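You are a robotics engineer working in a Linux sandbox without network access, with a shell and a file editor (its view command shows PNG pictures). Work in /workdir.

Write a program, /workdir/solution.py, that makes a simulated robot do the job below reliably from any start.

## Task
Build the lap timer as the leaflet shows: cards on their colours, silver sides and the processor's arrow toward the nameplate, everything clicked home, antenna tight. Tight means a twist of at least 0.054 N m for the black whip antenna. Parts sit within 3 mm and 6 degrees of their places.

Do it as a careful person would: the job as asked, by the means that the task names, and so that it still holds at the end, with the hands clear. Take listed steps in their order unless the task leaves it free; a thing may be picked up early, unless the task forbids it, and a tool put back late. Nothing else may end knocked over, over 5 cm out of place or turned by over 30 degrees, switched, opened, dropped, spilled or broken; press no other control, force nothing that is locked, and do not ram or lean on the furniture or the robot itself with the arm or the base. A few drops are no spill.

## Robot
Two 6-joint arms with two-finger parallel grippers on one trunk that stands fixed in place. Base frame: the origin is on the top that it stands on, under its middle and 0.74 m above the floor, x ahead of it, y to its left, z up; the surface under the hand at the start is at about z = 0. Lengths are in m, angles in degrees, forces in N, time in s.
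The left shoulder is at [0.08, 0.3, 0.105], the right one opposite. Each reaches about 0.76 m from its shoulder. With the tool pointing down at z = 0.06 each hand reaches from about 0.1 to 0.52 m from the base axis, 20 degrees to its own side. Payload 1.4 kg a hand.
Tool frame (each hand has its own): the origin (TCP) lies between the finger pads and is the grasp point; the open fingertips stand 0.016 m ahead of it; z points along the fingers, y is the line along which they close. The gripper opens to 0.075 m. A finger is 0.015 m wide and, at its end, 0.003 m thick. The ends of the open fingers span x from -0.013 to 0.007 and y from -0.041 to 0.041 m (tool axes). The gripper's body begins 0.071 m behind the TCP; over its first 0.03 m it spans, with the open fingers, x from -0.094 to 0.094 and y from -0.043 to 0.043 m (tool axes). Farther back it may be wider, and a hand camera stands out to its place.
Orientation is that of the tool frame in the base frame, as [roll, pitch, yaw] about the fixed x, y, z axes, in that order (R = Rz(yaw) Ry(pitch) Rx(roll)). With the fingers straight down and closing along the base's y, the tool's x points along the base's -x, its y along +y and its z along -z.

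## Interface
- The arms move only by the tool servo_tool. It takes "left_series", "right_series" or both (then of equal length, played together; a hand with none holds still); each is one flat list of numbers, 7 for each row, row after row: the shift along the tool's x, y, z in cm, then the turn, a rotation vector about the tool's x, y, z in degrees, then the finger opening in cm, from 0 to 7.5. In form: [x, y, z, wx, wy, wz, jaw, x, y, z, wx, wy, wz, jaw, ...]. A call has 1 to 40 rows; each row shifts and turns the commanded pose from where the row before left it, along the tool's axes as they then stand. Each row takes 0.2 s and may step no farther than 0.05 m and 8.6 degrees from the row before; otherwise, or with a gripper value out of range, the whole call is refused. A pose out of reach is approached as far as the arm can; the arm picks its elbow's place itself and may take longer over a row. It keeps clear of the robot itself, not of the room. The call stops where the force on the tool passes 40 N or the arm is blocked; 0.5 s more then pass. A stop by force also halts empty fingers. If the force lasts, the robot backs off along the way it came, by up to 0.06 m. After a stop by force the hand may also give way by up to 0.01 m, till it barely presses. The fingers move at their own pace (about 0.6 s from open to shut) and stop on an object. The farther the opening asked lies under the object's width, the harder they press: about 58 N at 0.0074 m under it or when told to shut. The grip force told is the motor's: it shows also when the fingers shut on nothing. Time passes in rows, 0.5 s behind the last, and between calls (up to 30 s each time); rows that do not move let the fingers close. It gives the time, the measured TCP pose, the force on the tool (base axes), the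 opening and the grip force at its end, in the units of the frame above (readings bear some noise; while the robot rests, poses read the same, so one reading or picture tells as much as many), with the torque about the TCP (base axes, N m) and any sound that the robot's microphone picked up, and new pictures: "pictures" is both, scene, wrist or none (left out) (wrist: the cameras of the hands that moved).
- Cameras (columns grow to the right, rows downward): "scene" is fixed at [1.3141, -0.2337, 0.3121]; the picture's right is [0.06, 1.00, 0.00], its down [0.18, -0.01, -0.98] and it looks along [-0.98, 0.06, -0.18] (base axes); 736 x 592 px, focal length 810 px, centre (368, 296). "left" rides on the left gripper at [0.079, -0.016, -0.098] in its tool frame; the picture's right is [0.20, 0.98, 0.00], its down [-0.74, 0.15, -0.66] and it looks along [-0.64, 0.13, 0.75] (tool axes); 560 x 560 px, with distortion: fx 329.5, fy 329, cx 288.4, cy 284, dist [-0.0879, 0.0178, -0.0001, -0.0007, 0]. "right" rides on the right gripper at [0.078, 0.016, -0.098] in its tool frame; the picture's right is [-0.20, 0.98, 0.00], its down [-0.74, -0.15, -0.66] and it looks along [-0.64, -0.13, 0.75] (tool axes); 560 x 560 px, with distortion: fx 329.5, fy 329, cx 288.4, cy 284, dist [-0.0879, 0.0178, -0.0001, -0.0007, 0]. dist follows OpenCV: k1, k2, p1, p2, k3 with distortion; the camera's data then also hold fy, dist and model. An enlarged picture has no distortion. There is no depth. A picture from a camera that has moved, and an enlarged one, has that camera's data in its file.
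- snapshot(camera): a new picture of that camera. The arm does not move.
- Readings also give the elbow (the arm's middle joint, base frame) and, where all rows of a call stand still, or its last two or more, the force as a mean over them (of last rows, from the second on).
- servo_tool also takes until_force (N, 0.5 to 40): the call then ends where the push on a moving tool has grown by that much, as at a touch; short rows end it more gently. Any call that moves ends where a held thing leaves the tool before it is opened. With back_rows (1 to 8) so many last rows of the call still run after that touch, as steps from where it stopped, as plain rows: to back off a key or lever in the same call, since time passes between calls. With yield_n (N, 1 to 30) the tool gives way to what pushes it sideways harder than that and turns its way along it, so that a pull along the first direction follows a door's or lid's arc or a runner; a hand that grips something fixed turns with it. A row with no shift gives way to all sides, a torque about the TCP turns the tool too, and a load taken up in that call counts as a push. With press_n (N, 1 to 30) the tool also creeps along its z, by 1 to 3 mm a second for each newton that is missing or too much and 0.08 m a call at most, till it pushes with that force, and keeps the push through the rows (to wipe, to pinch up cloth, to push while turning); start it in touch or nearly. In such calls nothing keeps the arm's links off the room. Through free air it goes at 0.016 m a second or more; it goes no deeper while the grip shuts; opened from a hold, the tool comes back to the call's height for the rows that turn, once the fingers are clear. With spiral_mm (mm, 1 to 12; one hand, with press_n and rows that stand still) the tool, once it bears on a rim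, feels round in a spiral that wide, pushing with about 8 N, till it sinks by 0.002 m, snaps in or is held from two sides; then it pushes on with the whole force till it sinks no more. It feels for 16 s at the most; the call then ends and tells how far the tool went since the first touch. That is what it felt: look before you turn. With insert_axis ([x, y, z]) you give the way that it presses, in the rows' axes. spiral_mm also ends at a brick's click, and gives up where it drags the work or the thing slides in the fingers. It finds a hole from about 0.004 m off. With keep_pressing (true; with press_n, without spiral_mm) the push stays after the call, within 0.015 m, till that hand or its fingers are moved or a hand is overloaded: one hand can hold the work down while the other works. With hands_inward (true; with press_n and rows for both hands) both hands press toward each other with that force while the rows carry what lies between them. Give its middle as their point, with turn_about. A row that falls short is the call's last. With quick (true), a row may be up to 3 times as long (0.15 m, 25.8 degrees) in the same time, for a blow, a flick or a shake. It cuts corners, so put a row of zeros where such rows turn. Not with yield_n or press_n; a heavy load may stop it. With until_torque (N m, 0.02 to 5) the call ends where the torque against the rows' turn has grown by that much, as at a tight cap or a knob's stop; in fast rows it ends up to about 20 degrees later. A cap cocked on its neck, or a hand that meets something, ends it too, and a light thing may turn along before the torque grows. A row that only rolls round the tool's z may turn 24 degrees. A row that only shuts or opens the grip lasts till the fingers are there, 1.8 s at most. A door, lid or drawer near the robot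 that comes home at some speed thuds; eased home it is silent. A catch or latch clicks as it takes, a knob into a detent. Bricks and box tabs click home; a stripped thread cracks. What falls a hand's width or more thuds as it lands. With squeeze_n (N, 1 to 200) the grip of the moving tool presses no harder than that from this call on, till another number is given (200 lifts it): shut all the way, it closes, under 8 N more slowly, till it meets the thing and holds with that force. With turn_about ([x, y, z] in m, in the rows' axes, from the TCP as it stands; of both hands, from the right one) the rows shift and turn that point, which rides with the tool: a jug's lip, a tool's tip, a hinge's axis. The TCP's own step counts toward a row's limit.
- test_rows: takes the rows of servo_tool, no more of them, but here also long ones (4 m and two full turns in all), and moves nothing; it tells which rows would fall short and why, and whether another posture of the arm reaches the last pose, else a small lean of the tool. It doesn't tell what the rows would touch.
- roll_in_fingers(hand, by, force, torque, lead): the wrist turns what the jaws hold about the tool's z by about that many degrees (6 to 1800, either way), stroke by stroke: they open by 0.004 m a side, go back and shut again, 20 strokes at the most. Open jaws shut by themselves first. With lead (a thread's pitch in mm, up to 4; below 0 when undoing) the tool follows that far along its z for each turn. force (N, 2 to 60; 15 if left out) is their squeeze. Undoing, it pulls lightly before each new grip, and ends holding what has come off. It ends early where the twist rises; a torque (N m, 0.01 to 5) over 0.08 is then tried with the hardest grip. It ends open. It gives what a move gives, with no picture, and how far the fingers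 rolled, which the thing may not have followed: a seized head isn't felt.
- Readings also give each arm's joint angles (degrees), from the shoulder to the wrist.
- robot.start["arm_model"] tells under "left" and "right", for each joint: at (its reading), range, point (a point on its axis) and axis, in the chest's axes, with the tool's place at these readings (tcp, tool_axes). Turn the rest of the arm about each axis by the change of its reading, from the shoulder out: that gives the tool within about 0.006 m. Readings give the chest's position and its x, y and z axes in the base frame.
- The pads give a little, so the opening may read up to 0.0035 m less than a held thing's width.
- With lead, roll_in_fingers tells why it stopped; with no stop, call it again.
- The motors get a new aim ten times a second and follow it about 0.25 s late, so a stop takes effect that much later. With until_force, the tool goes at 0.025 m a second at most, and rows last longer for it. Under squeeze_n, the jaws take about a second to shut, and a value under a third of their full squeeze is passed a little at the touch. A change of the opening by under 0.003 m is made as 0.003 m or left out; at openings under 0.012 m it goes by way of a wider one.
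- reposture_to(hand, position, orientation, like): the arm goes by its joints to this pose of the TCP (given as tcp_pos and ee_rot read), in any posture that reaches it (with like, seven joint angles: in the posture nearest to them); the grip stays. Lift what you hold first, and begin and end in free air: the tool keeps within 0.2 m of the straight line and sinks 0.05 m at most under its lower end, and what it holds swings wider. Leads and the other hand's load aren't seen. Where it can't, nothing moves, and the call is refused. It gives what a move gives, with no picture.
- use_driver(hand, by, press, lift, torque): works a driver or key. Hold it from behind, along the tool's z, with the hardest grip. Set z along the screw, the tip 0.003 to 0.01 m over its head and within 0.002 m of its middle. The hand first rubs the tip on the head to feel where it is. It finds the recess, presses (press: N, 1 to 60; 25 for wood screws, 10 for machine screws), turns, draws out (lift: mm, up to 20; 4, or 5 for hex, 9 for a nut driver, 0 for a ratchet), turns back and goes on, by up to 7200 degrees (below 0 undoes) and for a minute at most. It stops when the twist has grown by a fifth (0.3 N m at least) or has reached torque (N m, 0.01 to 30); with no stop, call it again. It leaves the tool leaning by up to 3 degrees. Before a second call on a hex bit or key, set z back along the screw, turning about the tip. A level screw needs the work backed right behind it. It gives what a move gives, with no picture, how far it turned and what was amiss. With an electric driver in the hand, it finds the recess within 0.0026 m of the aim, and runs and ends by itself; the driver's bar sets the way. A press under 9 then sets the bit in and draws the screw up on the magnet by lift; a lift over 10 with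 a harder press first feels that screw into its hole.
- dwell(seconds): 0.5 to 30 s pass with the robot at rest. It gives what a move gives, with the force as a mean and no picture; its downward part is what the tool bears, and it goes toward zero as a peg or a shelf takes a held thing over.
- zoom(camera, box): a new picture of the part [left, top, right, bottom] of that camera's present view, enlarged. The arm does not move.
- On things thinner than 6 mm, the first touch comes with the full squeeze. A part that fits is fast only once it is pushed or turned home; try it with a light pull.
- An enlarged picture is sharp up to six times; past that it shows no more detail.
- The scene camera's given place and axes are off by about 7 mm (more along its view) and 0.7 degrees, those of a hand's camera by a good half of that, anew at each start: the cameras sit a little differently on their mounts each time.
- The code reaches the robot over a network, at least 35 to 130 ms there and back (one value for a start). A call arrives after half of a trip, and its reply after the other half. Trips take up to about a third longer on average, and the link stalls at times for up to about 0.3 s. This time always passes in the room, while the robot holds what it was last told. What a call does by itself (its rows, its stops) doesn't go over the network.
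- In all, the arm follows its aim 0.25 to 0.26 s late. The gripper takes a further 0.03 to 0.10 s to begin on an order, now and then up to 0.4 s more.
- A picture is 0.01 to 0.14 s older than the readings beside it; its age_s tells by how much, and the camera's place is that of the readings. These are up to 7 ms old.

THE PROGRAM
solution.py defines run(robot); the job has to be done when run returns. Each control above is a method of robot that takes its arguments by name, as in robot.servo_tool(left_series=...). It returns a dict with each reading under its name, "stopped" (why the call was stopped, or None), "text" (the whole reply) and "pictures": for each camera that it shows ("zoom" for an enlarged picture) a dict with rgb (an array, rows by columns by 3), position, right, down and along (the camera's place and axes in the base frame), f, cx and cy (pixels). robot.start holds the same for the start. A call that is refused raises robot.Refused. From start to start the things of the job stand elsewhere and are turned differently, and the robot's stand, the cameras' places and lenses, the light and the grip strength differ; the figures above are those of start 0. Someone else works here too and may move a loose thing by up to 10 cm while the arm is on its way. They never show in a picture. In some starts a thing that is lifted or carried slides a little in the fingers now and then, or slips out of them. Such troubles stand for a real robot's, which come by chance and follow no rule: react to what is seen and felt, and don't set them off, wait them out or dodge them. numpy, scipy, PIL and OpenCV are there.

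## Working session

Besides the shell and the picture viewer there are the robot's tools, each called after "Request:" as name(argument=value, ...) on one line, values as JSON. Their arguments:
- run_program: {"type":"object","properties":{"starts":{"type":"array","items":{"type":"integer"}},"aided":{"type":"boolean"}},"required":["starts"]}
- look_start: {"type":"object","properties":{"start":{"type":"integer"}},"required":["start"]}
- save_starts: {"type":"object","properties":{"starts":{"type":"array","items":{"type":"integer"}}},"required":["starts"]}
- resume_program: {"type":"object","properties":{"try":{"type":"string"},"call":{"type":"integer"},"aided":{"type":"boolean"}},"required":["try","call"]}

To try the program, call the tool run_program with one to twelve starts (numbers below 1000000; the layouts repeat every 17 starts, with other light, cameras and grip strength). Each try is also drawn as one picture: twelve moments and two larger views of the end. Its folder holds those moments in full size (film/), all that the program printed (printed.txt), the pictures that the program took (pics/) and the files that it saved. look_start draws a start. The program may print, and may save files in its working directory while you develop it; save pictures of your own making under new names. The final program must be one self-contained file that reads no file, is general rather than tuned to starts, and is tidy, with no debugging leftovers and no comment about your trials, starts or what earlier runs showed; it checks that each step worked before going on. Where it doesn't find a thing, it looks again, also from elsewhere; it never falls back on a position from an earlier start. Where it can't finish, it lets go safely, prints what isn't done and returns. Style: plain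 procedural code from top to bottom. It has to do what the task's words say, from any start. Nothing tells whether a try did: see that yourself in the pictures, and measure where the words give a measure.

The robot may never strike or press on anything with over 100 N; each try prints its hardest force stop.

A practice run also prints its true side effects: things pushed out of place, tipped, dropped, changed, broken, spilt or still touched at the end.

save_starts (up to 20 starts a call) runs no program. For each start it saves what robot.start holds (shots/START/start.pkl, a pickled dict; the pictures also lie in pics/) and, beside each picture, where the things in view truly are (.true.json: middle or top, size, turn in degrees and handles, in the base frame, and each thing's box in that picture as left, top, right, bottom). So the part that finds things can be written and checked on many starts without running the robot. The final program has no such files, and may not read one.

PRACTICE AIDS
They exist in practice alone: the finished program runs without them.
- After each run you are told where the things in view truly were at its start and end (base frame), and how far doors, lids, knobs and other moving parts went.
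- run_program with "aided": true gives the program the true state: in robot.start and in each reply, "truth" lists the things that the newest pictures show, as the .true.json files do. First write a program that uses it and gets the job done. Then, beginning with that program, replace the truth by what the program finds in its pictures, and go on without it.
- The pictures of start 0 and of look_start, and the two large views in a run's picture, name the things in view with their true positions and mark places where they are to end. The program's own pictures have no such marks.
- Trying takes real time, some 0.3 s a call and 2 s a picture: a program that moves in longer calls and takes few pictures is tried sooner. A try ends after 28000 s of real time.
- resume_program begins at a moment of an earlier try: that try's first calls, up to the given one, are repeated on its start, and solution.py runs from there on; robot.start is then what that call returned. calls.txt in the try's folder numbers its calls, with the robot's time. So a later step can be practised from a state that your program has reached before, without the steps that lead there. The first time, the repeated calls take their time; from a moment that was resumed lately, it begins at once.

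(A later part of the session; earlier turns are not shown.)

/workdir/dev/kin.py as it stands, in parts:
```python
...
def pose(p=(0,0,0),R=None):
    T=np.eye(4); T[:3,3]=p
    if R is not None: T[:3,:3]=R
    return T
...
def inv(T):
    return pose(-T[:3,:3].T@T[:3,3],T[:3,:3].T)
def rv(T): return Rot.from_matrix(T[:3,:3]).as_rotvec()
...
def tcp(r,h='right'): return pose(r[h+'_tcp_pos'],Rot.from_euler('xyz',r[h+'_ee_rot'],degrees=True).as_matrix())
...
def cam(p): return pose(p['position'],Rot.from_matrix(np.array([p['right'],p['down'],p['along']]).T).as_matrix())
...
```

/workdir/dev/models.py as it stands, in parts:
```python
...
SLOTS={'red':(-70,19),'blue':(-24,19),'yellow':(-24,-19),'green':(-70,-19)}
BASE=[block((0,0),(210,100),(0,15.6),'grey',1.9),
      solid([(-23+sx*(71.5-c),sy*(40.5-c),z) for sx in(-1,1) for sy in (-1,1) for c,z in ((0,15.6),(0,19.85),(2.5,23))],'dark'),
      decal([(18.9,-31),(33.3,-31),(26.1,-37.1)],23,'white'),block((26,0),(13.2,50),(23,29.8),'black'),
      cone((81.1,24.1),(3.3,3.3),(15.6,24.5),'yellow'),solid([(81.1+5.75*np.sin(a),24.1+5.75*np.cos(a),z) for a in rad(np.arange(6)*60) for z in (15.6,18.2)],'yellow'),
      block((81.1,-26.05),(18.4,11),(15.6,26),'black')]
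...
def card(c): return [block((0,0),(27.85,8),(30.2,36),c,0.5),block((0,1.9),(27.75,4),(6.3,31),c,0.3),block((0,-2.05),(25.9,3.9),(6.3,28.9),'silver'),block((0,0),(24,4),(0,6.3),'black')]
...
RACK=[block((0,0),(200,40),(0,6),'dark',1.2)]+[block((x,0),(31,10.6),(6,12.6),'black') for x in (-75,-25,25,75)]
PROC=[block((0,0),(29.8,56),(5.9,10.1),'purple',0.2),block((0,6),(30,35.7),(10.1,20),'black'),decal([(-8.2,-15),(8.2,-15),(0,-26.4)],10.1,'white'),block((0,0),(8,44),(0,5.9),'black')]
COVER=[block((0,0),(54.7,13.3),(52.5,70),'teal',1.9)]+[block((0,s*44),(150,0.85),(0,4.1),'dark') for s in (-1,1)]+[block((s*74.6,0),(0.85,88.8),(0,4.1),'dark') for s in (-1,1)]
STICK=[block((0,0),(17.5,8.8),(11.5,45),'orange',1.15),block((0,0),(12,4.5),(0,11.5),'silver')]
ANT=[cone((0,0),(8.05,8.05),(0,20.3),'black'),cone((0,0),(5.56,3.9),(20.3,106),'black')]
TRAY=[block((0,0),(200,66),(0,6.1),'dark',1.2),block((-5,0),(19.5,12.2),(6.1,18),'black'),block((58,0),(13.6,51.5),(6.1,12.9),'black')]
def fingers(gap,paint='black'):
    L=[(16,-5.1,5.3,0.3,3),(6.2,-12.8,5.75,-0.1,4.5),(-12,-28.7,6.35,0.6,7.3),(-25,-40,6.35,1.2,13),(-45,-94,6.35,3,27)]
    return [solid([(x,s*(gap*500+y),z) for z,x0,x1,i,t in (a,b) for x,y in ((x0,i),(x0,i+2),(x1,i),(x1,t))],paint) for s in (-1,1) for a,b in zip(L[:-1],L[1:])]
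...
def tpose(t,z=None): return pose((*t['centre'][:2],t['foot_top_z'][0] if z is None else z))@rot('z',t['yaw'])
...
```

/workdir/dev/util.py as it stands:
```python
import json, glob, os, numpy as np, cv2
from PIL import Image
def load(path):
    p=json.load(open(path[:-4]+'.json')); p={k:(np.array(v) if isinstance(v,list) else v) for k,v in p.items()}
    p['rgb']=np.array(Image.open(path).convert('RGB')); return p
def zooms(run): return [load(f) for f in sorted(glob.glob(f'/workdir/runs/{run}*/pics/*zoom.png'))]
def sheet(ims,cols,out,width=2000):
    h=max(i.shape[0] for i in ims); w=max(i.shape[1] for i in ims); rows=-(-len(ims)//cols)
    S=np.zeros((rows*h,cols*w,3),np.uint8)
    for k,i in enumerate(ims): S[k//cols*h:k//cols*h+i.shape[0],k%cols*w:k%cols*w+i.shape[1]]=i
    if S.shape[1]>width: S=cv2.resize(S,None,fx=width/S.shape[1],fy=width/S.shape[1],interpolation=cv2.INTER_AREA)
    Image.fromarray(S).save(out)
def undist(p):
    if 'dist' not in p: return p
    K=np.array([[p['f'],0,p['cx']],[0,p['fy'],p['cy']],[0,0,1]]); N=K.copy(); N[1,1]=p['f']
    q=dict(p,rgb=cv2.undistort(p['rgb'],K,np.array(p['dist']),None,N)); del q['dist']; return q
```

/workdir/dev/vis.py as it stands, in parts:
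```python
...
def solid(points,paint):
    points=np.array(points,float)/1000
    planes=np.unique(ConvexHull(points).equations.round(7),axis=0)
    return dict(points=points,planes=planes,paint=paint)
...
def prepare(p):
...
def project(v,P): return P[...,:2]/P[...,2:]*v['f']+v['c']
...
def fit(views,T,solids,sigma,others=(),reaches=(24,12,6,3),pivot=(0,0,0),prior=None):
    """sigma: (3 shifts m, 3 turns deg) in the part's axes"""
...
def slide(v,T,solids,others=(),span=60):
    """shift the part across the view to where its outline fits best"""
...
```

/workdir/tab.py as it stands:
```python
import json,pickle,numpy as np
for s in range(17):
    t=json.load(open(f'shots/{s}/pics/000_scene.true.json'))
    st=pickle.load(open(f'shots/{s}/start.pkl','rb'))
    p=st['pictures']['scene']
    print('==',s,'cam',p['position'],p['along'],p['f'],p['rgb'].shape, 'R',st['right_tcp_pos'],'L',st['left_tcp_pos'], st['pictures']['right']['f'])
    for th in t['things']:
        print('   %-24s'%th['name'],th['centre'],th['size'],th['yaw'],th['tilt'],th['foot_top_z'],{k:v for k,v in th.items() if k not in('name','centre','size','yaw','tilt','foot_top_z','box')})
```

View /workdir/pics/s17.png

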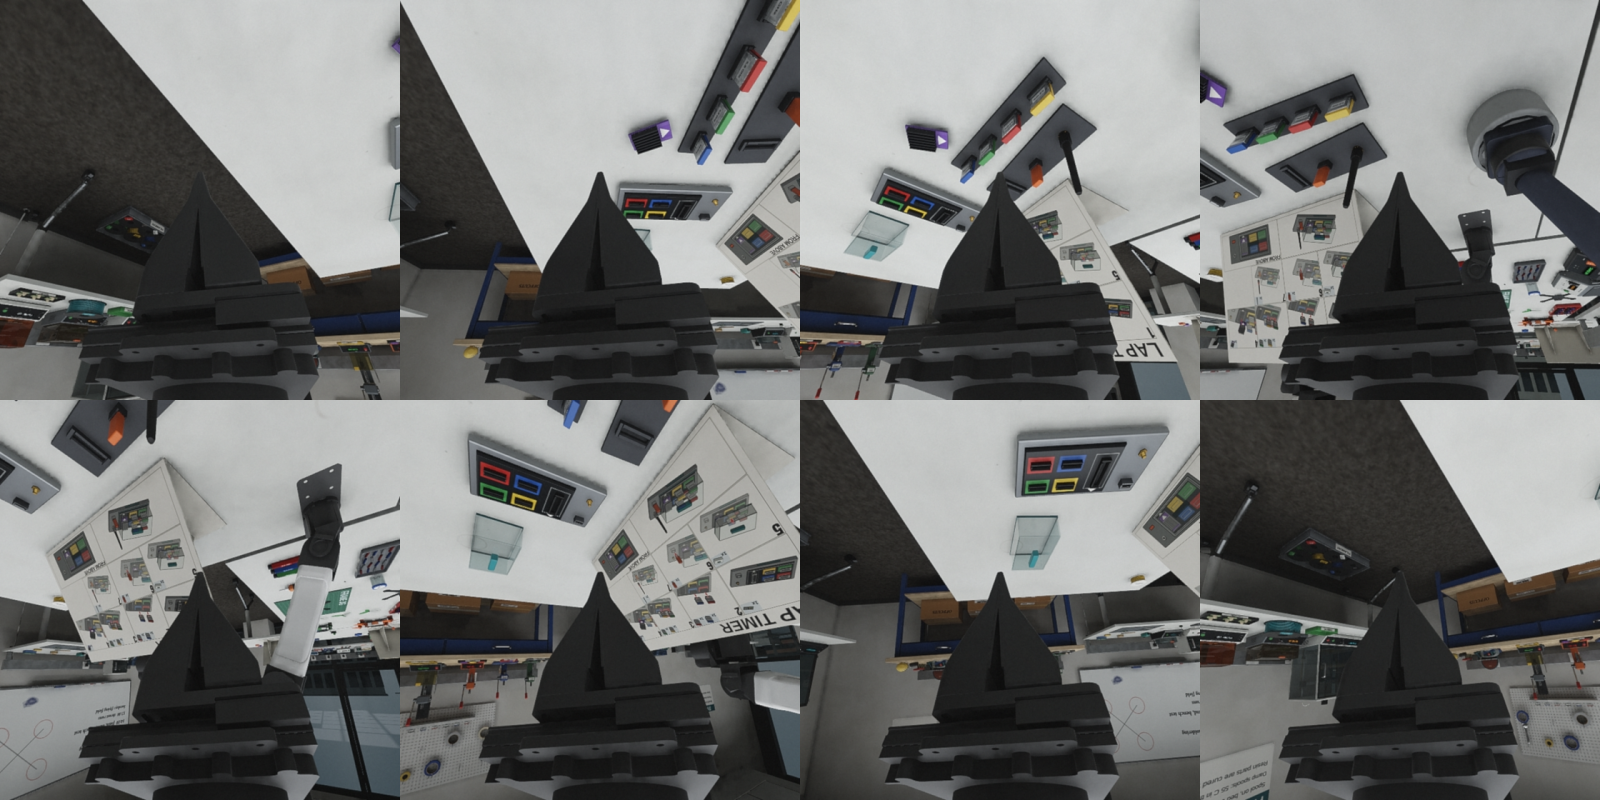

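Request:
run_program(starts=[26,27,28,29,30,31,32,33], aided=true)

```text
start 26: the program ran to its end; ended at 18 s after 17 calls; force stops 0; side effects: none; picture: runs/021_start26/film.png
truly, at the start (base frame, m): timer base middle [0.506, -0.045, 0.015], turned 180.0 degrees; red receiver card middle [0.211, -0.153, 0.025], turned 18.0 degrees; blue receiver card middle [0.306, -0.122, 0.025], turned 18.0 degrees; green receiver card middle [0.258, -0.137, 0.025], turned 18.0 degrees; yellow receiver card middle [0.163, -0.169, 0.025], turned 18.0 degrees; purple processor board middle [0.365, 0.079, 0.01], turned 0.0 degrees; clear cover middle [0.768, 0.018, 0.035], turned -99.0 degrees; orange log stick middle [0.181, 0.017, 0.03], turned -6.0 degrees; black whip antenna middle [0.118, 0.023, 0.059], turned 84.0 degrees; receiver stand middle [0.235, -0.145, 0.007], turned 18.0 degrees; leaflet middle [0.549, 0.289, 0.133], turned 6.0 degrees; small parts stand middle [0.186, 0.016, 0.009], turned -6.0 degrees
truly, at the end (base frame, m): timer base middle [0.506, -0.045, 0.015], turned 180.0 degrees; red receiver card middle [0.211, -0.153, 0.025], turned 18.0 degrees; blue receiver card middle [0.306, -0.122, 0.025], turned 18.0 degrees; green receiver card middle [0.258, -0.137, 0.025], turned 18.0 degrees; yellow receiver card middle [0.163, -0.169, 0.025], turned 18.0 degrees; purple processor board middle [0.365, 0.079, 0.01], turned 0.0 degrees; clear cover middle [0.768, 0.018, 0.035], turned -99.0 degrees; orange log stick middle [0.181, 0.017, 0.03], turned -6.0 degrees; black whip antenna middle [0.118, 0.023, 0.059], turned 84.0 degrees; leaflet middle [0.549, 0.289, 0.133], turned 6.0 degrees; small parts stand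 middle [0.186, 0.016, 0.009], turned -6.0 degrees; receiver stand middle [0.235, -0.145, 0.007], turned 18.0 degrees
truly, parts that move: electric screwdriver chuck turns from 0 (shut) to 360 (open) degrees: -0 at the start, -0 to -0 on the way, -0 at the end
handeye 0.5534591194968553 [-2.65536511  0.50062969 -2.70158272] [ 0.05101095 -0.03014525 -0.05327761]

start 27: the program ran to its end; ended at 18 s after 17 calls; force stops 0; side effects: none; picture: runs/021_start27/film.png
truly, at the start (base frame, m): timer base middle [0.467, 0.031, 0.015], turned 10.0 degrees; red receiver card middle [0.301, -0.133, 0.025], turned 30.0 degrees; blue receiver card middle [0.388, -0.083, 0.025], turned 30.0 degrees; green receiver card middle [0.344, -0.108, 0.025], turned 30.0 degrees; yellow receiver card middle [0.258, -0.158, 0.025], turned 30.0 degrees; purple processor board middle [0.482, -0.122, 0.01], turned -83.0 degrees; clear cover middle [0.695, -0.113, 0.035], turned -50.0 degrees; orange log stick middle [0.203, 0.082, 0.03], turned 36.0 degrees; black whip antenna middle [0.152, 0.045, 0.059], turned 126.0 degrees; receiver stand middle [0.323, -0.12, 0.007], turned 30.0 degrees; leaflet middle [0.586, 0.27, 0.133], turned 11.0 degrees; small parts stand middle [0.207, 0.085, 0.009], turned 36.0 degrees
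truly, at the end (base frame, m): timer base middle [0.467, 0.031, 0.015], turned 10.0 degrees; red receiver card middle [0.301, -0.133, 0.025], turned 30.0 degrees; blue receiver card middle [0.388, -0.083, 0.025], turned 30.0 degrees; green receiver card middle [0.344, -0.108, 0.025], turned 30.0 degrees; yellow receiver card middle [0.258, -0.158, 0.025], turned 30.0 degrees; purple processor board middle [0.482, -0.122, 0.01], turned -83.0 degrees; clear cover middle [0.695, -0.113, 0.035], turned -50.0 degrees; orange log stick middle [0.203, 0.082, 0.03], turned 36.0 degrees; black whip antenna middle [0.152, 0.045, 0.059], turned 126.0 degrees; leaflet middle [0.586, 0.27, 0.133], turned 11.0 degrees; small parts stand middle [0.207, 0.085, 0.009], turned 36.0 degrees; receiver stand middle [0.323, -0.12, 0.007], turned 30.0 degrees
truly, parts that move: electric screwdriver chuck turns from 0 (shut) to 360 (open) degrees: -0 at the start, -0 to -0 on the way, -0 at the end
handeye 0.3375 [1.97948057 0.53917899 0.13656422] [ 0.06781633 -0.01440629 -0.06118068]

start 28: the program ran to its end; ended at 17 s after 17 calls; force stops 0; side effects: none; picture: runs/021_start28/film.png
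truly, at the start (base frame, m): timer base middle [0.288, -0.185, 0.015], turned -114.0 degrees; red receiver card middle [0.103, 0.069, 0.025], turned -82.0 degrees; blue receiver card middle [0.116, -0.03, 0.025], turned -82.0 degrees; green receiver card middle [0.109, 0.02, 0.025], turned -82.0 degrees; yellow receiver card middle [0.096, 0.119, 0.025], turned -82.0 degrees; purple processor board middle [0.291, -0.017, 0.01], turned -161.0 degrees; clear cover middle [0.181, -0.527, 0.035], turned -53.0 degrees; black whip antenna middle [0.343, 0.189, 0.059], turned 6.0 degrees; leaflet middle [0.546, -0.197, 0.133], turned -83.0 degrees; small parts stand middle [0.35, 0.121, 0.009], turned -84.0 degrees; receiver stand middle [0.106, 0.045, 0.007], turned -82.0 degrees; wire reel middle [0.63, -0.62, 0.013], turned -10.0 degrees
truly, at the end (base frame, m): timer base middle [0.288, -0.185, 0.015], turned -114.0 degrees; red receiver card middle [0.103, 0.069, 0.025], turned -82.0 degrees; blue receiver card middle [0.116, -0.03, 0.025], turned -82.0 degrees; green receiver card middle [0.109, 0.02, 0.025], turned -82.0 degrees; yellow receiver card middle [0.096, 0.119, 0.025], turned -82.0 degrees; purple processor board middle [0.291, -0.017, 0.01], turned -161.0 degrees; clear cover middle [0.181, -0.527, 0.035], turned -53.0 degrees; black whip antenna middle [0.343, 0.189, 0.059], turned 6.0 degrees; small parts stand middle [0.35, 0.121, 0.009], turned -84.0 degrees; leaflet middle [0.546, -0.197, 0.133], turned -83.0 degrees; receiver stand middle [0.106, 0.045, 0.007], turned -82.0 degrees; wire reel middle [0.63, -0.62, 0.013], turned -10.0 degrees
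handeye 0.49375 [-0.42443083  1.96726279 -0.10096391] [0.0119345  0.01923805 0.00713274]

start 29: the program ran to its end; ended at 19 s after 17 calls; force stops 0; side effects: none; picture: runs/021_start29/film.png
truly, at the start (base frame, m): timer base middle [0.539, -0.025, 0.015], turned 88.0 degrees; red receiver card middle [0.171, -0.101, 0.025], turned -9.0 degrees; blue receiver card middle [0.269, -0.117, 0.025], turned -9.0 degrees; green receiver card middle [0.22, -0.109, 0.025], turned -9.0 degrees; yellow receiver card middle [0.121, -0.093, 0.025], turned -9.0 degrees; purple processor board middle [0.378, 0.079, 0.01], turned 75.0 degrees; clear cover middle [0.759, -0.098, 0.035], turned 63.0 degrees; orange log stick middle [0.195, 0.123, 0.03], turned 1.0 degrees; black whip antenna middle [0.132, 0.122, 0.059], turned 91.0 degrees; leaflet middle [0.558, 0.278, 0.133], turned 7.0 degrees; small parts stand middle [0.2, 0.123, 0.009], turned 1.0 degrees; receiver stand middle [0.195, -0.105, 0.007], turned -9.0 degrees
truly, at the end (base frame, m): timer base middle [0.539, -0.025, 0.015], turned 88.0 degrees; red receiver card middle [0.171, -0.101, 0.025], turned -9.0 degrees; blue receiver card middle [0.269, -0.117, 0.025], turned -9.0 degrees; green receiver card middle [0.22, -0.109, 0.025], turned -9.0 degrees; yellow receiver card middle [0.121, -0.093, 0.025], turned -9.0 degrees; purple processor board middle [0.378, 0.079, 0.01], turned 75.0 degrees; clear cover middle [0.759, -0.098, 0.035], turned 63.0 degrees; orange log stick middle [0.195, 0.123, 0.03], turned 1.0 degrees; black whip antenna middle [0.132, 0.122, 0.059], turned 91.0 degrees; leaflet middle [0.558, 0.278, 0.133], turned 7.0 degrees; small parts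 stand middle [0.2, 0.123, 0.009], turned 1.0 degrees; receiver stand middle [0.195, -0.105, 0.007], turned -9.0 degrees
truly, parts that move: electric screwdriver chuck turns from 0 (shut) to 360 (open) degrees: -0 at the start, -0 to -0 on the way, -0 at the end
handeye 0.5231788079470199 [-2.68791254 -0.81761982  4.23413328] [ 0.05861875 -0.01501796 -0.07950134]

start 30: the program ran to its end; ended at 17 s after 17 calls; force stops 0; side effects: none; picture: runs/021_start30/film.png
truly, at the start (base frame, m): timer base middle [0.457, 0.016, 0.015], turned -174.0 degrees; red receiver card middle [0.327, -0.203, 0.025], turned 17.0 degrees; blue receiver card middle [0.422, -0.173, 0.025], turned 17.0 degrees; green receiver card middle [0.375, -0.188, 0.025], turned 17.0 degrees; yellow receiver card middle [0.279, -0.218, 0.025], turned 17.0 degrees; purple processor board middle [0.25, 0.12, 0.01], turned -89.0 degrees; clear cover middle [0.658, -0.132, 0.035], turned 73.0 degrees; orange log stick middle [0.209, 0.024, 0.03], turned 1.0 degrees; black whip antenna middle [0.146, 0.023, 0.059], turned 91.0 degrees; receiver stand middle [0.351, -0.196, 0.007], turned 17.0 degrees; leaflet middle [0.574, 0.224, 0.133], turned -8.0 degrees; small parts stand middle [0.214, 0.024, 0.009], turned 1.0 degrees
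truly, at the end (base frame, m): timer base middle [0.457, 0.016, 0.015], turned -174.0 degrees; red receiver card middle [0.327, -0.203, 0.025], turned 17.0 degrees; blue receiver card middle [0.422, -0.173, 0.025], turned 17.0 degrees; green receiver card middle [0.375, -0.188, 0.025], turned 17.0 degrees; yellow receiver card middle [0.279, -0.218, 0.025], turned 17.0 degrees; purple processor board middle [0.25, 0.12, 0.01], turned -89.0 degrees; clear cover middle [0.658, -0.132, 0.035], turned 73.0 degrees; orange log stick middle [0.209, 0.024, 0.03], turned 1.0 degrees; black whip antenna middle [0.146, 0.023, 0.059], turned 91.0 degrees; leaflet middle [0.574, 0.224, 0.133], turned -8.0 degrees; receiver stand middle [0.351, -0.196, 0.007], turned 17.0 degrees; small parts stand middle [0.214, 0.024, 0.009], turned 1.0 degrees
truly, parts that move: electric screwdriver chuck turns from 0 (shut) to 360 (open) degrees: -0 at the start, -0 to -0 on the way, -0 at the end
handeye 0.45161290322580644 [-1.8621709  -4.24633784  2.27689902] [ 0.04394513 -0.00334635 -0.0288152 ]

start 31: the simulator could not run this start; take another

start 32: the program ran to its end; ended at 17 s after 17 calls; force stops 0; side effects: none; picture: runs/021_start32/film.png
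truly, at the start (base frame, m): timer base middle [0.499, -0.143, 0.015], turned 45.0 degrees; red receiver card middle [0.214, -0.163, 0.025], turned 8.0 degrees; blue receiver card middle [0.313, -0.149, 0.025], turned 8.0 degrees; green receiver card middle [0.264, -0.156, 0.025], turned 8.0 degrees; yellow receiver card middle [0.165, -0.17, 0.025], turned 8.0 degrees; purple processor board middle [0.59, 0.015, 0.01], turned 3.0 degrees; clear cover middle [0.739, -0.052, 0.035], turned 164.0 degrees; orange log stick middle [0.266, -0.033, 0.03], turned -6.0 degrees; black whip antenna middle [0.203, -0.027, 0.059], turned 84.0 degrees; leaflet middle [0.554, 0.173, 0.133], turned 1.0 degrees; receiver stand middle [0.239, -0.16, 0.007], turned 8.0 degrees; small parts stand middle [0.271, -0.034, 0.009], turned -6.0 degrees
truly, at the end (base frame, m): timer base middle [0.499, -0.143, 0.015], turned 45.0 degrees; red receiver card middle [0.214, -0.163, 0.025], turned 8.0 degrees; blue receiver card middle [0.313, -0.149, 0.025], turned 8.0 degrees; green receiver card middle [0.264, -0.156, 0.025], turned 8.0 degrees; yellow receiver card middle [0.165, -0.17, 0.025], turned 8.0 degrees; purple processor board middle [0.59, 0.015, 0.01], turned 3.0 degrees; clear cover middle [0.739, -0.052, 0.035], turned 164.0 degrees; orange log stick middle [0.266, -0.033, 0.03], turned -6.0 degrees; black whip antenna middle [0.203, -0.027, 0.059], turned 84.0 degrees; leaflet middle [0.554, 0.173, 0.133], turned 1.0 degrees; small parts stand middle [0.271, -0.034, 0.009], turned -6.0 degrees; receiver stand middle [0.239, -0.16, 0.007], turned 8.0 degrees
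handeye 0.6380368098159509 [ 1.28594609  0.80381965 -4.68057201] [ 0.11561702  0.01425705 -0.03522303]

start 33: the program ran to its end; ended at 17 s after 17 calls; force stops 0; side effects: none; picture: runs/021_start33/film.png
truly, at the start (base frame, m): timer base middle [0.518, -0.217, 0.015], turned 7.0 degrees; red receiver card middle [0.225, -0.151, 0.025], turned -2.0 degrees; blue receiver card middle [0.325, -0.155, 0.025], turned -2.0 degrees; green receiver card middle [0.275, -0.153, 0.025], turned -2.0 degrees; yellow receiver card middle [0.175, -0.149, 0.025], turned -2.0 degrees; purple processor board middle [0.346, -0.041, 0.016], turned -170.0 degrees; clear cover middle [0.763, -0.069, 0.035], turned -104.0 degrees; orange log stick middle [0.243, -0.006, 0.03], turned 0.0 degrees; black whip antenna middle [0.18, -0.006, 0.059], turned 90.0 degrees; leaflet middle [0.548, 0.2, 0.133], turned 17.0 degrees; receiver stand middle [0.25, -0.152, 0.007], turned -2.0 degrees; small parts stand middle [0.248, -0.006, 0.009], turned 0.0 degrees
truly, at the end (base frame, m): timer base middle [0.518, -0.217, 0.015], turned 7.0 degrees; red receiver card middle [0.225, -0.151, 0.025], turned -2.0 degrees; blue receiver card middle [0.325, -0.155, 0.025], turned -2.0 degrees; green receiver card middle [0.275, -0.153, 0.025], turned -2.0 degrees; yellow receiver card middle [0.175, -0.149, 0.025], turned -2.0 degrees; purple processor board middle [0.346, -0.041, 0.016], turned -170.0 degrees; clear cover middle [0.763, -0.069, 0.035], turned -104.0 degrees; orange log stick middle [0.243, -0.006, 0.03], turned 0.0 degrees; black whip antenna middle [0.18, -0.006, 0.059], turned 90.0 degrees; leaflet middle [0.548, 0.2, 0.133], turned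 17.0 degrees; small parts stand middle [0.248, -0.006, 0.009], turned 0.0 degrees; receiver stand middle [0.25, -0.152, 0.007], turned -2.0 degrees
handeye 0.36942675159235666 [-1.81644606 -1.61079495 -0.30308227] [0.01358678 0.01621535 0.00769518]
```

```bash
cd /workdir; python3 - <<'E'
import pickle,sys
sys.path.insert(0,'dev')
from util import *
for n,r in ((28,'021'),(25,'020')):
    out,t=pickle.load(open(f'runs/{r}_start{n}/survey.pkl','rb'))
    sheet([o['rgb'] for o in out],4,f'pics/s{n}.png',1600)
E
python3 tab.py | awk '/== 14/,/== 15/'
```

```text
== 14 cam [ 1.3417 -0.2263  0.3649] [-0.9612  0.1172 -0.2498] 667.7 (592, 736, 3) R [0.3975, -0.2963, 0.1188] L [0.3966, 0.2967, 0.1117] 329.5
   timer base               [0.513, -0.219, 0.015] [0.21, 0.1, 0.03] -85.0 0 [0.0, 0.03] {}
   red receiver card        [0.238, -0.184, 0.025] [0.028, 0.008, 0.036] 31.0 0 [0.007, 0.043] {}
   blue receiver card       [0.323, -0.133, 0.025] [0.028, 0.008, 0.036] 31.0 0 [0.007, 0.043] {}
   green receiver card      [0.28, -0.158, 0.025] [0.028, 0.008, 0.036] 31.0 0 [0.007, 0.043] {}
   yellow receiver card     [0.195, -0.21, 0.025] [0.028, 0.008, 0.036] 31.0 0 [0.007, 0.043] {}
   purple processor board   [0.23, 0.091, 0.01] [0.03, 0.056, 0.02] -39.0 0 [0.0, 0.02] {}
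   clear cover              [0.716, -0.123, 0.035] [0.15, 0.088, 0.07] 14.0 0 [0.0, 0.07] {}
   orange log stick         [0.304, -0.019, 0.03] [0.018, 0.009, 0.045] -2.0 0 [0.007, 0.052] {}
   black whip antenna       [0.241, -0.017, 0.059] [0.016, 0.016, 0.106] 88.0 0 [0.006, 0.112] {}
   leaflet                  [0.562, 0.204, 0.133] [0.42, 0.193, 0.265] 16.0 0 [0.0, 0.265] {}
   receiver stand           [0.259, -0.171, 0.007] [0.2, 0.04, 0.013] 31.0 0 [0.0, 0.013] {}
   small parts stand        [0.309, -0.019, 0.009] [0.2, 0.066, 0.018] -2.0 0 [0.0, 0.018] {}
== 15 cam [ 1.3281 -0.4111  0.3543] [-0.9244  0.3094 -0.2231] 813.3 (592, 736, 3) R [0.3978, -0.2968, 0.1172] L [0.3963, 0.2967, 0.1091] 329.5
```

View /workdir/pics/s28.png

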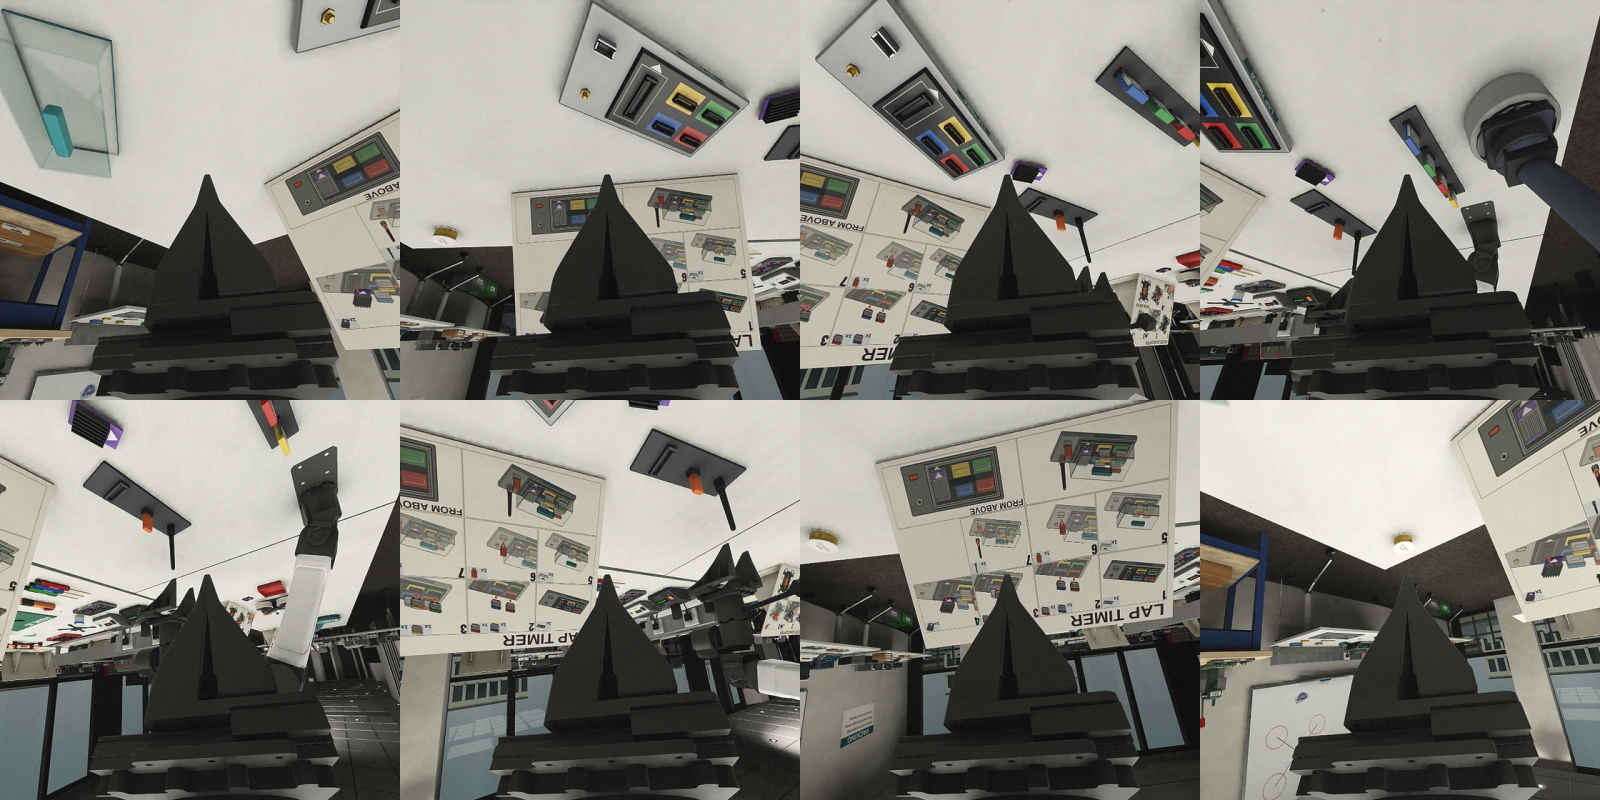

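View /workdir/pics/s25.png

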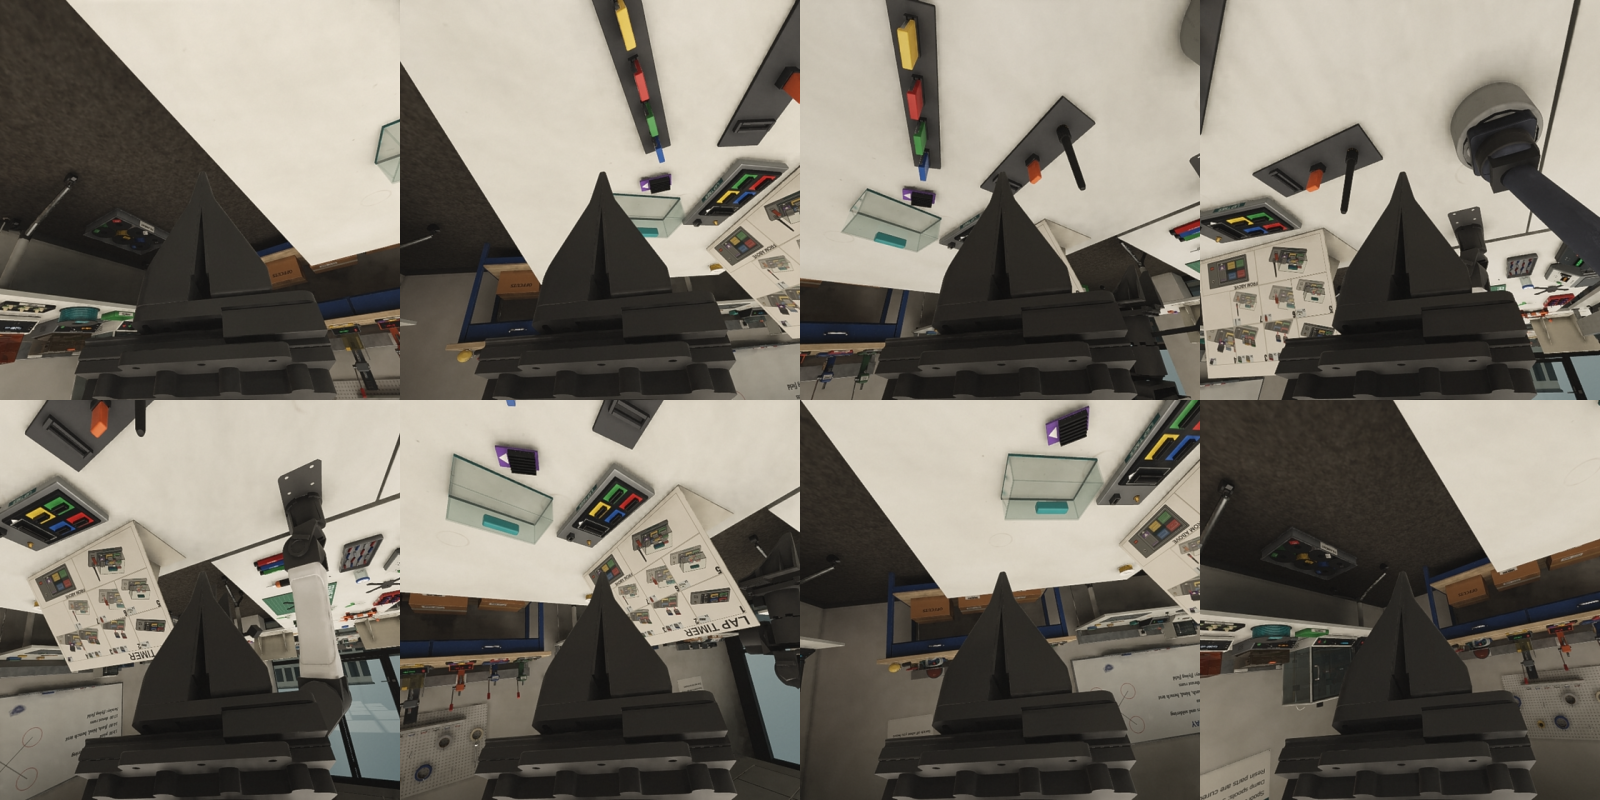

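```bash
cd /workdir; cat > dev/bias.py <<'E'
import pickle,sys,glob
sys.path.insert(0,'/workdir/dev')
from models import *
np.set_printoptions(precision=1,suppress=True,linewidth=200)
def moved(S,T): return [solid(app(T,s['points'])*1000,s['paint']) for s in S]
for f in sorted(glob.glob('runs/02[01]_start*/survey.pkl'))[:16:2]:
    out,t=pickle.load(open(f,'rb')); print(f)
    S=moved(BASE,tpose(t['timer base']))+moved(RACK,tpose(t['receiver stand']))+moved(TRAY,tpose(t['small parts stand']))+moved(ANT,tpose(t['black whip antenna']))+moved(COVER[:1],tpose(t['clear cover']))
    if 'orange log stick' in t: S+=moved(STICK,tpose(t['orange log stick']))
    for c in SLOTS: S+=moved(card(c),tpose(t[c+' receiver card']))
    for k in (1,2,3,4,5,6):
        o=out[k]; v=prepare(o); v['cam']=o['camT']; oth=[(o['T'],fingers(0,None))]
        U=slide(v,np.eye(4),S,oth,36)
        U,q,C=fit([v],U,S,np.array([.02,.02,.02,5,5,5]),oth,prior=np.eye(4),pivot=o['T'][:3,3],reaches=(16,12,8,5,3))
        Tt=inv(U)@o['T']
        print(k,'q%.2f'%q,'dq',ik(Tt)-ik(o['T']),'dp',(Tt-o['T'])[:3,3]*1000,'dr',deg(rv(inv(o['T'])@Tt)))
E
python3 dev/bias.py
```

```text
runs/020_start17/survey.pkl
1 q0.86 dq [ 0.7  0.8 -0.4  1.2  2.1 -0.6] dp [-1.4 -4.7 -0.9] dr [ 2.   1.6 -1.3]
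2 q0.86 dq [-0.2  0.8 -0.4  1.3  2.2 -1.7] dp [ 4.5 -7.8 -0.8] dr [ 2.2  1.7 -1.5]
3 q0.90 dq [-0.9  0.1  0.4  1.   2.3 -2.2] dp [10.4 -7.8 -2.1] dr [ 2.5  1.6 -1.4]
4 q0.85 dq [-0.7 -0.2  0.3  1.5  1.3 -2.4] dp [ 5.9 -9.9 -2.9] dr [ 1.6  1.6 -1.9]
5 q0.80 dq [-0.3  0.8 -0.7  1.7  1.4 -2.1] dp [ 2.2 -7.6 -2.9] dr [ 1.5  1.9 -1.8]
6 q0.82 dq [ 1.3  0.9 -0.6  1.5  2.6 -0.7] dp [-2.1 -1.6 -3.1] dr [ 1.9  1.7 -1.8]
runs/020_start19/survey.pkl
1 q0.90 dq [ 0.2 -0.2  0.9 -0.9  0.7  2.1] dp [ 0.7  0.6 -3.3] dr [ 0.6 -0.2  1.8]
2 q0.91 dq [ 0.5 -0.3  1.  -0.6  1.2  2.4] dp [-0.7 -0.9 -3.5] dr [1.1 0.1 2. ]
3 q0.96 dq [ 0.6 -0.1  1.3 -0.5  1.3  2.4] dp [-0.5 -1.7 -5.5] dr [1.1 0.7 1.8]
4 q0.96 dq [ 0.9  0.2  0.7 -0.3  1.5  2.7] dp [-2.2  1.1 -4.3] dr [1.  0.6 1.9]
5 q0.80 dq [ 0.7 -1.   2.  -1.1  1.3  2.4] dp [-2.6  0.2 -4.3] dr [ 0.9 -0.1  1.8]
6 q0.73 dq [ 0.1 -0.7  1.6 -0.9  0.6  2.3] dp [-1.4  0.2 -3.5] dr [ 0.6 -0.1  2.3]
runs/020_start21/survey.pkl
1 q0.96 dq [-0.  -2.5  1.3 -1.4 -1.2  1.8] dp [-2.6  4.1  2.2] dr [-1.2 -2.5  1.8]
2 q0.90 dq [ 1.9 -1.7  1.1 -1.4 -0.2  3.6] dp [-7.5  6.5  1.1] dr [-0.7 -2.   1.7]
3 q0.96 dq [ 2.9 -0.6  0.6 -1.5  0.1  4.4] dp [-12.7   5.8  -0.6] dr [-0.7 -1.4  1.6]
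4 q0.95 dq [ 2.4  0.5 -1.3 -0.   0.4  3. ] dp [-12.    7.9   4.6] dr [-1.  -0.8  1. ]
5 q0.81 dq [ 1.5 -1.8  1.4 -1.5  0.1  2.6] dp [-7.7  6.1  4.1] dr [-0.8 -1.9  1.4]
6 q0.75 dq [-0.4 -2.4  1.8 -1.7 -1.4  1.6] dp [-3.9  2.8  4.6] dr [-1.2 -2.2  1.8]
runs/020_start23/survey.pkl
1 q0.87 dq [ 1.  -1.3  0.  -0.1  1.2  1.8] dp [-1.7  0.9  3.9] dr [ 1.  -1.3  0.8]
2 q0.89 dq [ 2.2 -0.9  0.5 -0.6  1.6  2.9] dp [-4.1  3.2  0.9] dr [ 1.  -1.1  0.8]
3 q0.89 dq [ 2.8 -0.4  0.4 -0.8  1.9  3.3] dp [-6.5  2.6 -0.4] dr [ 1.2 -0.8  0.6]
4 q0.81 dq [ 2.  -0.8  0.7 -0.7  1.9  2.2] dp [-6.4  1.7  1.5] dr [ 0.8 -0.9  0.5]
5 q0.82 dq [ 1.7 -1.9  1.8 -1.3  1.9  1.8] dp [-5.6  1.3  1.6] dr [ 0.9 -1.4  0.5]
6 q0.80 dq [ 0.1 -0.7 -0.2 -0.2  0.5  0.8] dp [-1.  -0.5  4.3] dr [ 0.4 -1.   0.7]
runs/020_start25/survey.pkl
1 q0.83 dq [ 0.  -0.6  0.2  0.2 -1.3 -1. ] dp [-3.1  2.4  1.1] dr [-1.3 -0.2 -1. ]
2 q0.90 dq [ 0.9 -0.   0.6 -0.2 -0.6 -0.2] dp [-4.2  2.1 -2.3] dr [-0.8  0.3 -1.1]
3 q0.89 dq [ 1.5  0.4  0.8 -0.2 -0.1  0.1] dp [-6.  -0.4 -4.7] dr [-0.5  1.  -1.4]
4 q0.80 dq [ 1.6 -0.3  1.5 -0.4  0.2 -0.7] dp [-7.5  0.6 -5.7] dr [-0.7  0.7 -2. ]
5 q0.84 dq [ 1.1 -0.4  0.9 -0.2 -0.2 -1.1] dp [-4.9  3.  -2.6] dr [-0.8  0.3 -2. ]
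6 q0.86 dq [-0.7 -0.8  1.3 -0.9 -2.3 -2.3] dp [-1.2  0.9 -2.1] dr [-1.9 -0.3 -1.7]
runs/021_start27/survey.pkl
1 q0.85 dq [-0.3 -1.5  1.5 -2.1 -1.1  1.2] dp [ 1.5  3.7 -1.4] dr [-1.  -2.2  1.5]
2 q0.94 dq [ 2.2 -1.1  1.2 -2.   0.5  3.4] dp [-5.   8.2 -1.4] dr [-0.1 -1.9  1.3]
3 q0.87 dq [ 3.  -0.2  0.9 -2.2  0.7  4.2] dp [-10.7   8.2  -2.9] dr [-0.1 -1.5  1.2]
4 q0.83 dq [ 2.7 -0.8  1.6 -2.4  1.   2.8] dp [-11.1   8.5  -0.8] dr [-0.5 -1.7  0.6]
5 q0.86 dq [ 1.3 -1.6  1.9 -2.3  0.2  2. ] dp [-4.2  6.8  1.5] dr [-0.6 -2.   0.9]
6 q0.82 dq [-1.2 -0.7  0.5 -1.6 -2.   0.1] dp [3.1 0.3 3.4] dr [-1.4 -1.8  1. ]
runs/021_start29/survey.pkl
1 q0.88 dq [ 0.7 -2.4  1.3 -1.5 -0.   2.8] dp [-2.1  4.4  2. ] dr [-0.3 -2.6  2. ]
2 q0.92 dq [ 3.1 -1.4  0.7 -1.5  1.   4.9] dp [-7.5  9.1  1.7] dr [ 0.2 -2.2  2. ]
3 q0.94 dq [ 4.1  0.1  0.1 -1.9  1.6  6. ] dp [-13.3  10.2  -0.1] dr [ 0.4 -1.8  2. ]
4 q0.97 dq [ 3.4 -0.1 -0.3 -1.2  2.1  4.2] dp [-12.6   9.7   4.3] dr [ 0.1 -1.7  1.4]
5 q0.83 dq [ 2.2 -1.5  0.8 -1.4  1.1  3.4] dp [-7.1  8.   5.4] dr [-0.2 -2.2  1.6]
6 q0.76 dq [ 0.6 -1.6  0.3 -0.8  0.2  2.2] dp [-2.8  3.9  7.5] dr [-0.2 -2.1  1.7]
runs/021_start32/survey.pkl
1 q0.89 dq [-0.1  2.7 -1.4  1.9  1.5 -1.2] dp [ 1.1 -5.5 -2.6] dr [ 1.5  3.2 -1.1]
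2 q0.90 dq [-1.4  2.  -0.7  2.   1.9 -2.5] dp [  6.8 -10.8  -3.1] dr [ 2.   3.4 -1.2]
3 q0.91 dq [-1.9  1.9 -0.6  2.8  2.2 -2.9] dp [ 13.6 -10.5  -3.5] dr [ 2.5  4.2 -1.1]
4 q0.95 dq [-1.2  2.  -1.3  3.3  1.3 -2.8] dp [ 9.6 -9.3 -7.7] dr [ 1.8  4.1 -1.8]
5 q0.80 dq [-0.3  1.8 -0.9  2.3  1.6 -1.6] dp [ 2.9 -7.2 -7.3] dr [ 1.7  3.2 -1.4]
6 q0.90 dq [ 0.5  2.8 -2.6  3.3  1.5 -0.6] dp [-0.3 -2.6 -5. ] dr [ 1.3  3.5 -1.1]
```

```bash
cd /workdir; cat > dev/leaf.py <<'E'
import pickle,sys,glob
sys.path.insert(0,'/workdir/dev')
from models import *
from util import sheet
def moved(S,T): return [solid(app(T,s['points'])*1000,s['paint']) for s in S]
ims=[]
for f,k in (('021_start28',5),('020_start20',5),('020_start17',5),('020_start17',4),('020_start19',4),('020_start19',5)):
    out,t=pickle.load(open(f'runs/{f}/survey.pkl','rb'))
    t0=pickle.load(open('runs/020_start20/survey.pkl','rb'))[1]
    S=moved(BASE,tpose(t['timer base']))+moved(RACK,tpose(t['receiver stand']))+moved(TRAY,tpose(t['small parts stand']))+moved(ANT,tpose(t['black whip antenna']))+moved(COVER[:1],tpose(t['clear cover']))+moved(PROC,tpose(t['purple processor board']))
    for c in SLOTS: S+=moved(card(c),tpose(t[c+' receiver card']))
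    o=out[k]; v=prepare(o); v['cam']=o['camT']; oth=[(o['T'],fingers(0,None))]
    U=slide(v,np.eye(4),S,oth,36)
    U,q,C=fit([v],U,S,np.array([.02,.02,.02,5,5,5]),oth,prior=np.eye(4),pivot=o['T'][:3,3],reaches=(16,12,8,5,3))
    F=tpose(t['leaflet'])@pose((0,-0.0965,0))@rot('x',60)
    x,y=np.meshgrid(np.arange(-240,240)/1000,np.arange(330,-20,-1)/1000)
    u=project(v,app(inv(v['cam'])@U@F,np.stack([x,y,0*x],-1))).astype(np.float32)
    im=cv2.remap(o['rgb'],u,None,cv2.INTER_LINEAR)
    for a in range(-200,201,50): im[::4,a+240]=(255,0,0)
    for a in range(0,301,50): im[330-a,::4]=(255,0,0)
    ims.append(im); print(q)
sheet(ims,3,'pics/leaf.png',1440)
E
python3 dev/leaf.py
```

```text
0.8522167487684729
0.8398268398268398
0.7907488986784141
0.8341708542713567
0.9209039548022598
0.7648456057007126
```

View /workdir/pics/leaf.png

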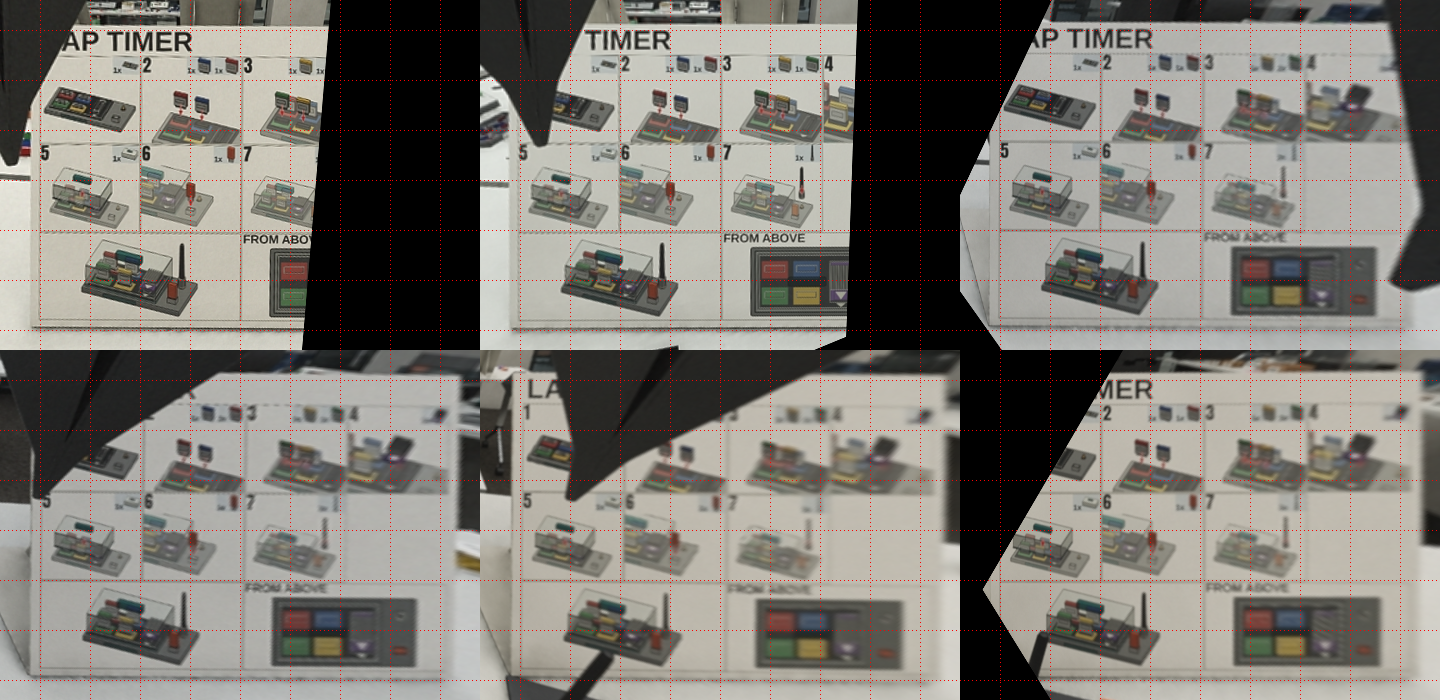

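```bash
cd /workdir; grep -h insert_axis runs/*/calls.txt | cut -c1-260 | head -5; python3 - <<'E'
import pickle,numpy as np,sys
sys.path.insert(0,'dev')
from kin import *
np.set_printoptions(precision=4,suppress=True)
for n in (0,3,9):
    s=pickle.load(open(f'shots/{n}/start.pkl','rb'))
    p=s['pictures']['right']; print({k:v for k,v in p.items() if k!='rgb'})
    M=inv(tcp(s))@cam(p); print(M[:3,3],deg(rv(M)))
print(list(s.keys()))
E
tail -12 runs/021_start26/calls.txt | cut -c1-200; ls runs; ls runs/018*; 
```

```text
{'position': array([ 0.3236, -0.2813,  0.219 ]), 'right': array([ 0.2051,  0.9787, -0.0024]), 'down': array([ 0.7609, -0.1579,  0.6294]), 'along': array([ 0.6156, -0.1309, -0.7771]), 'f': 329.5, 'cx': 288.4, 'cy': 284.0, 'fy': 329.0, 'dist': array([-0.0879,  0.0178, -0.0001, -0.0007,  0.    ]), 'model': 'radial', 'age_s': 0.053}
[ 0.0779  0.016  -0.0986] [-29.4601 -36.2495  96.8424]
{'position': array([ 0.3207, -0.2814,  0.2226]), 'right': array([ 0.2056,  0.9787, -0.0071]), 'down': array([ 0.7654, -0.1563,  0.6243]), 'along': array([ 0.6099, -0.1338, -0.7811]), 'f': 329.5, 'cx': 288.4, 'cy': 284.0, 'fy': 329.0, 'dist': array([-0.0879,  0.0178, -0.0001, -0.0007,  0.    ]), 'model': 'radial', 'age_s': 0.04}
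[ 0.0791  0.016  -0.0987] [-29.4665 -36.208   96.791 ]
{'position': array([ 0.3225, -0.2801,  0.22  ]), 'right': array([ 0.2067,  0.9785, -0.0027]), 'down': array([ 0.763 , -0.1594,  0.6264]), 'along': array([ 0.6125, -0.1315, -0.7795]), 'f': 329.5, 'cx': 288.4, 'cy': 284.0, 'fy': 329.0, 'dist': array([-0.0879,  0.0178, -0.0001, -0.0007,  0.    ]), 'model': 'radial', 'age_s': 0.035}
[ 0.0786  0.0169 -0.0986] [-29.5176 -36.163   96.9815]
['stopped', 'text', 'time_s', 'left_tcp_pos', 'left_ee_rot', 'left_contact_force', 'left_wrist_torque', 'left_finger_gap', 'left_finger_force', 'left_joint angles', 'left_elbow', 'right_tcp_pos', 'right_ee_rot', 'right_contact_force', 'right_wrist_torque', 'right_finger_gap', 'right_finger_force', 'right_joint angles', 'right_elbow', 'chest position', 'chest axes', 'pictures', 'arm_model']
6 7.1 s servo_tool
7 7.2 s zoom
8 9.2 s servo_tool
9 9.2 s zoom
10 11.1 s servo_tool
11 11.2 s zoom
12 13.2 s servo_tool
13 13.3 s zoom
14 15.3 s servo_tool
15 15.3 s zoom
16 17.3 s servo_tool
17 17.5 s zoom
002_start1
003_start2
004_start2
005_start11
006_start4
007_start0
008_start0
009_start0
010_start6
011_start6
012_start0
013_start0
014_start9
015_start0
016_start0
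017_start0
018_start0
019_start0
020_start17
020_start18
020_start19
020_start20
020_start21
020_start22
020_start23
020_start24
020_start25
021_start26
021_start27
021_start28
021_start29
021_start30
021_start32
021_start33
calls.txt
film
film.png
pics
printed.txt
solution.py
v001_base.jpg
v002_ant.jpg
v003_base.jpg
v004_ant.jpg
v005_base.jpg
v006_ant.jpg
v007_base.jpg
v008_ant.jpg
v009_base.jpg
v010_ant.jpg
v011_base.jpg
v012_ant.jpg
v013_base.jpg
v014_ant.jpg
v015_base.jpg
v016_ant.jpg
v017_base.jpg
v018_ant.jpg
v019_base.jpg
v020_ant.jpg
v021_base.jpg
v022_ant.jpg
v023_base.jpg
v024_ant.jpg
v025_base.jpg
v026_ant.jpg
v027_base.jpg
v028_ant.jpg
v029_base.jpg
v030_ant.jpg
v031_base.jpg
v032_ant.jpg
v033_base.jpg
v034_ant.jpg
v035_base.jpg
v036_ant.jpg
v037_base.jpg
v038_ant.jpg
v039_base.jpg
v040_ant.jpg
v041_base.jpg
v042_ant.jpg
```

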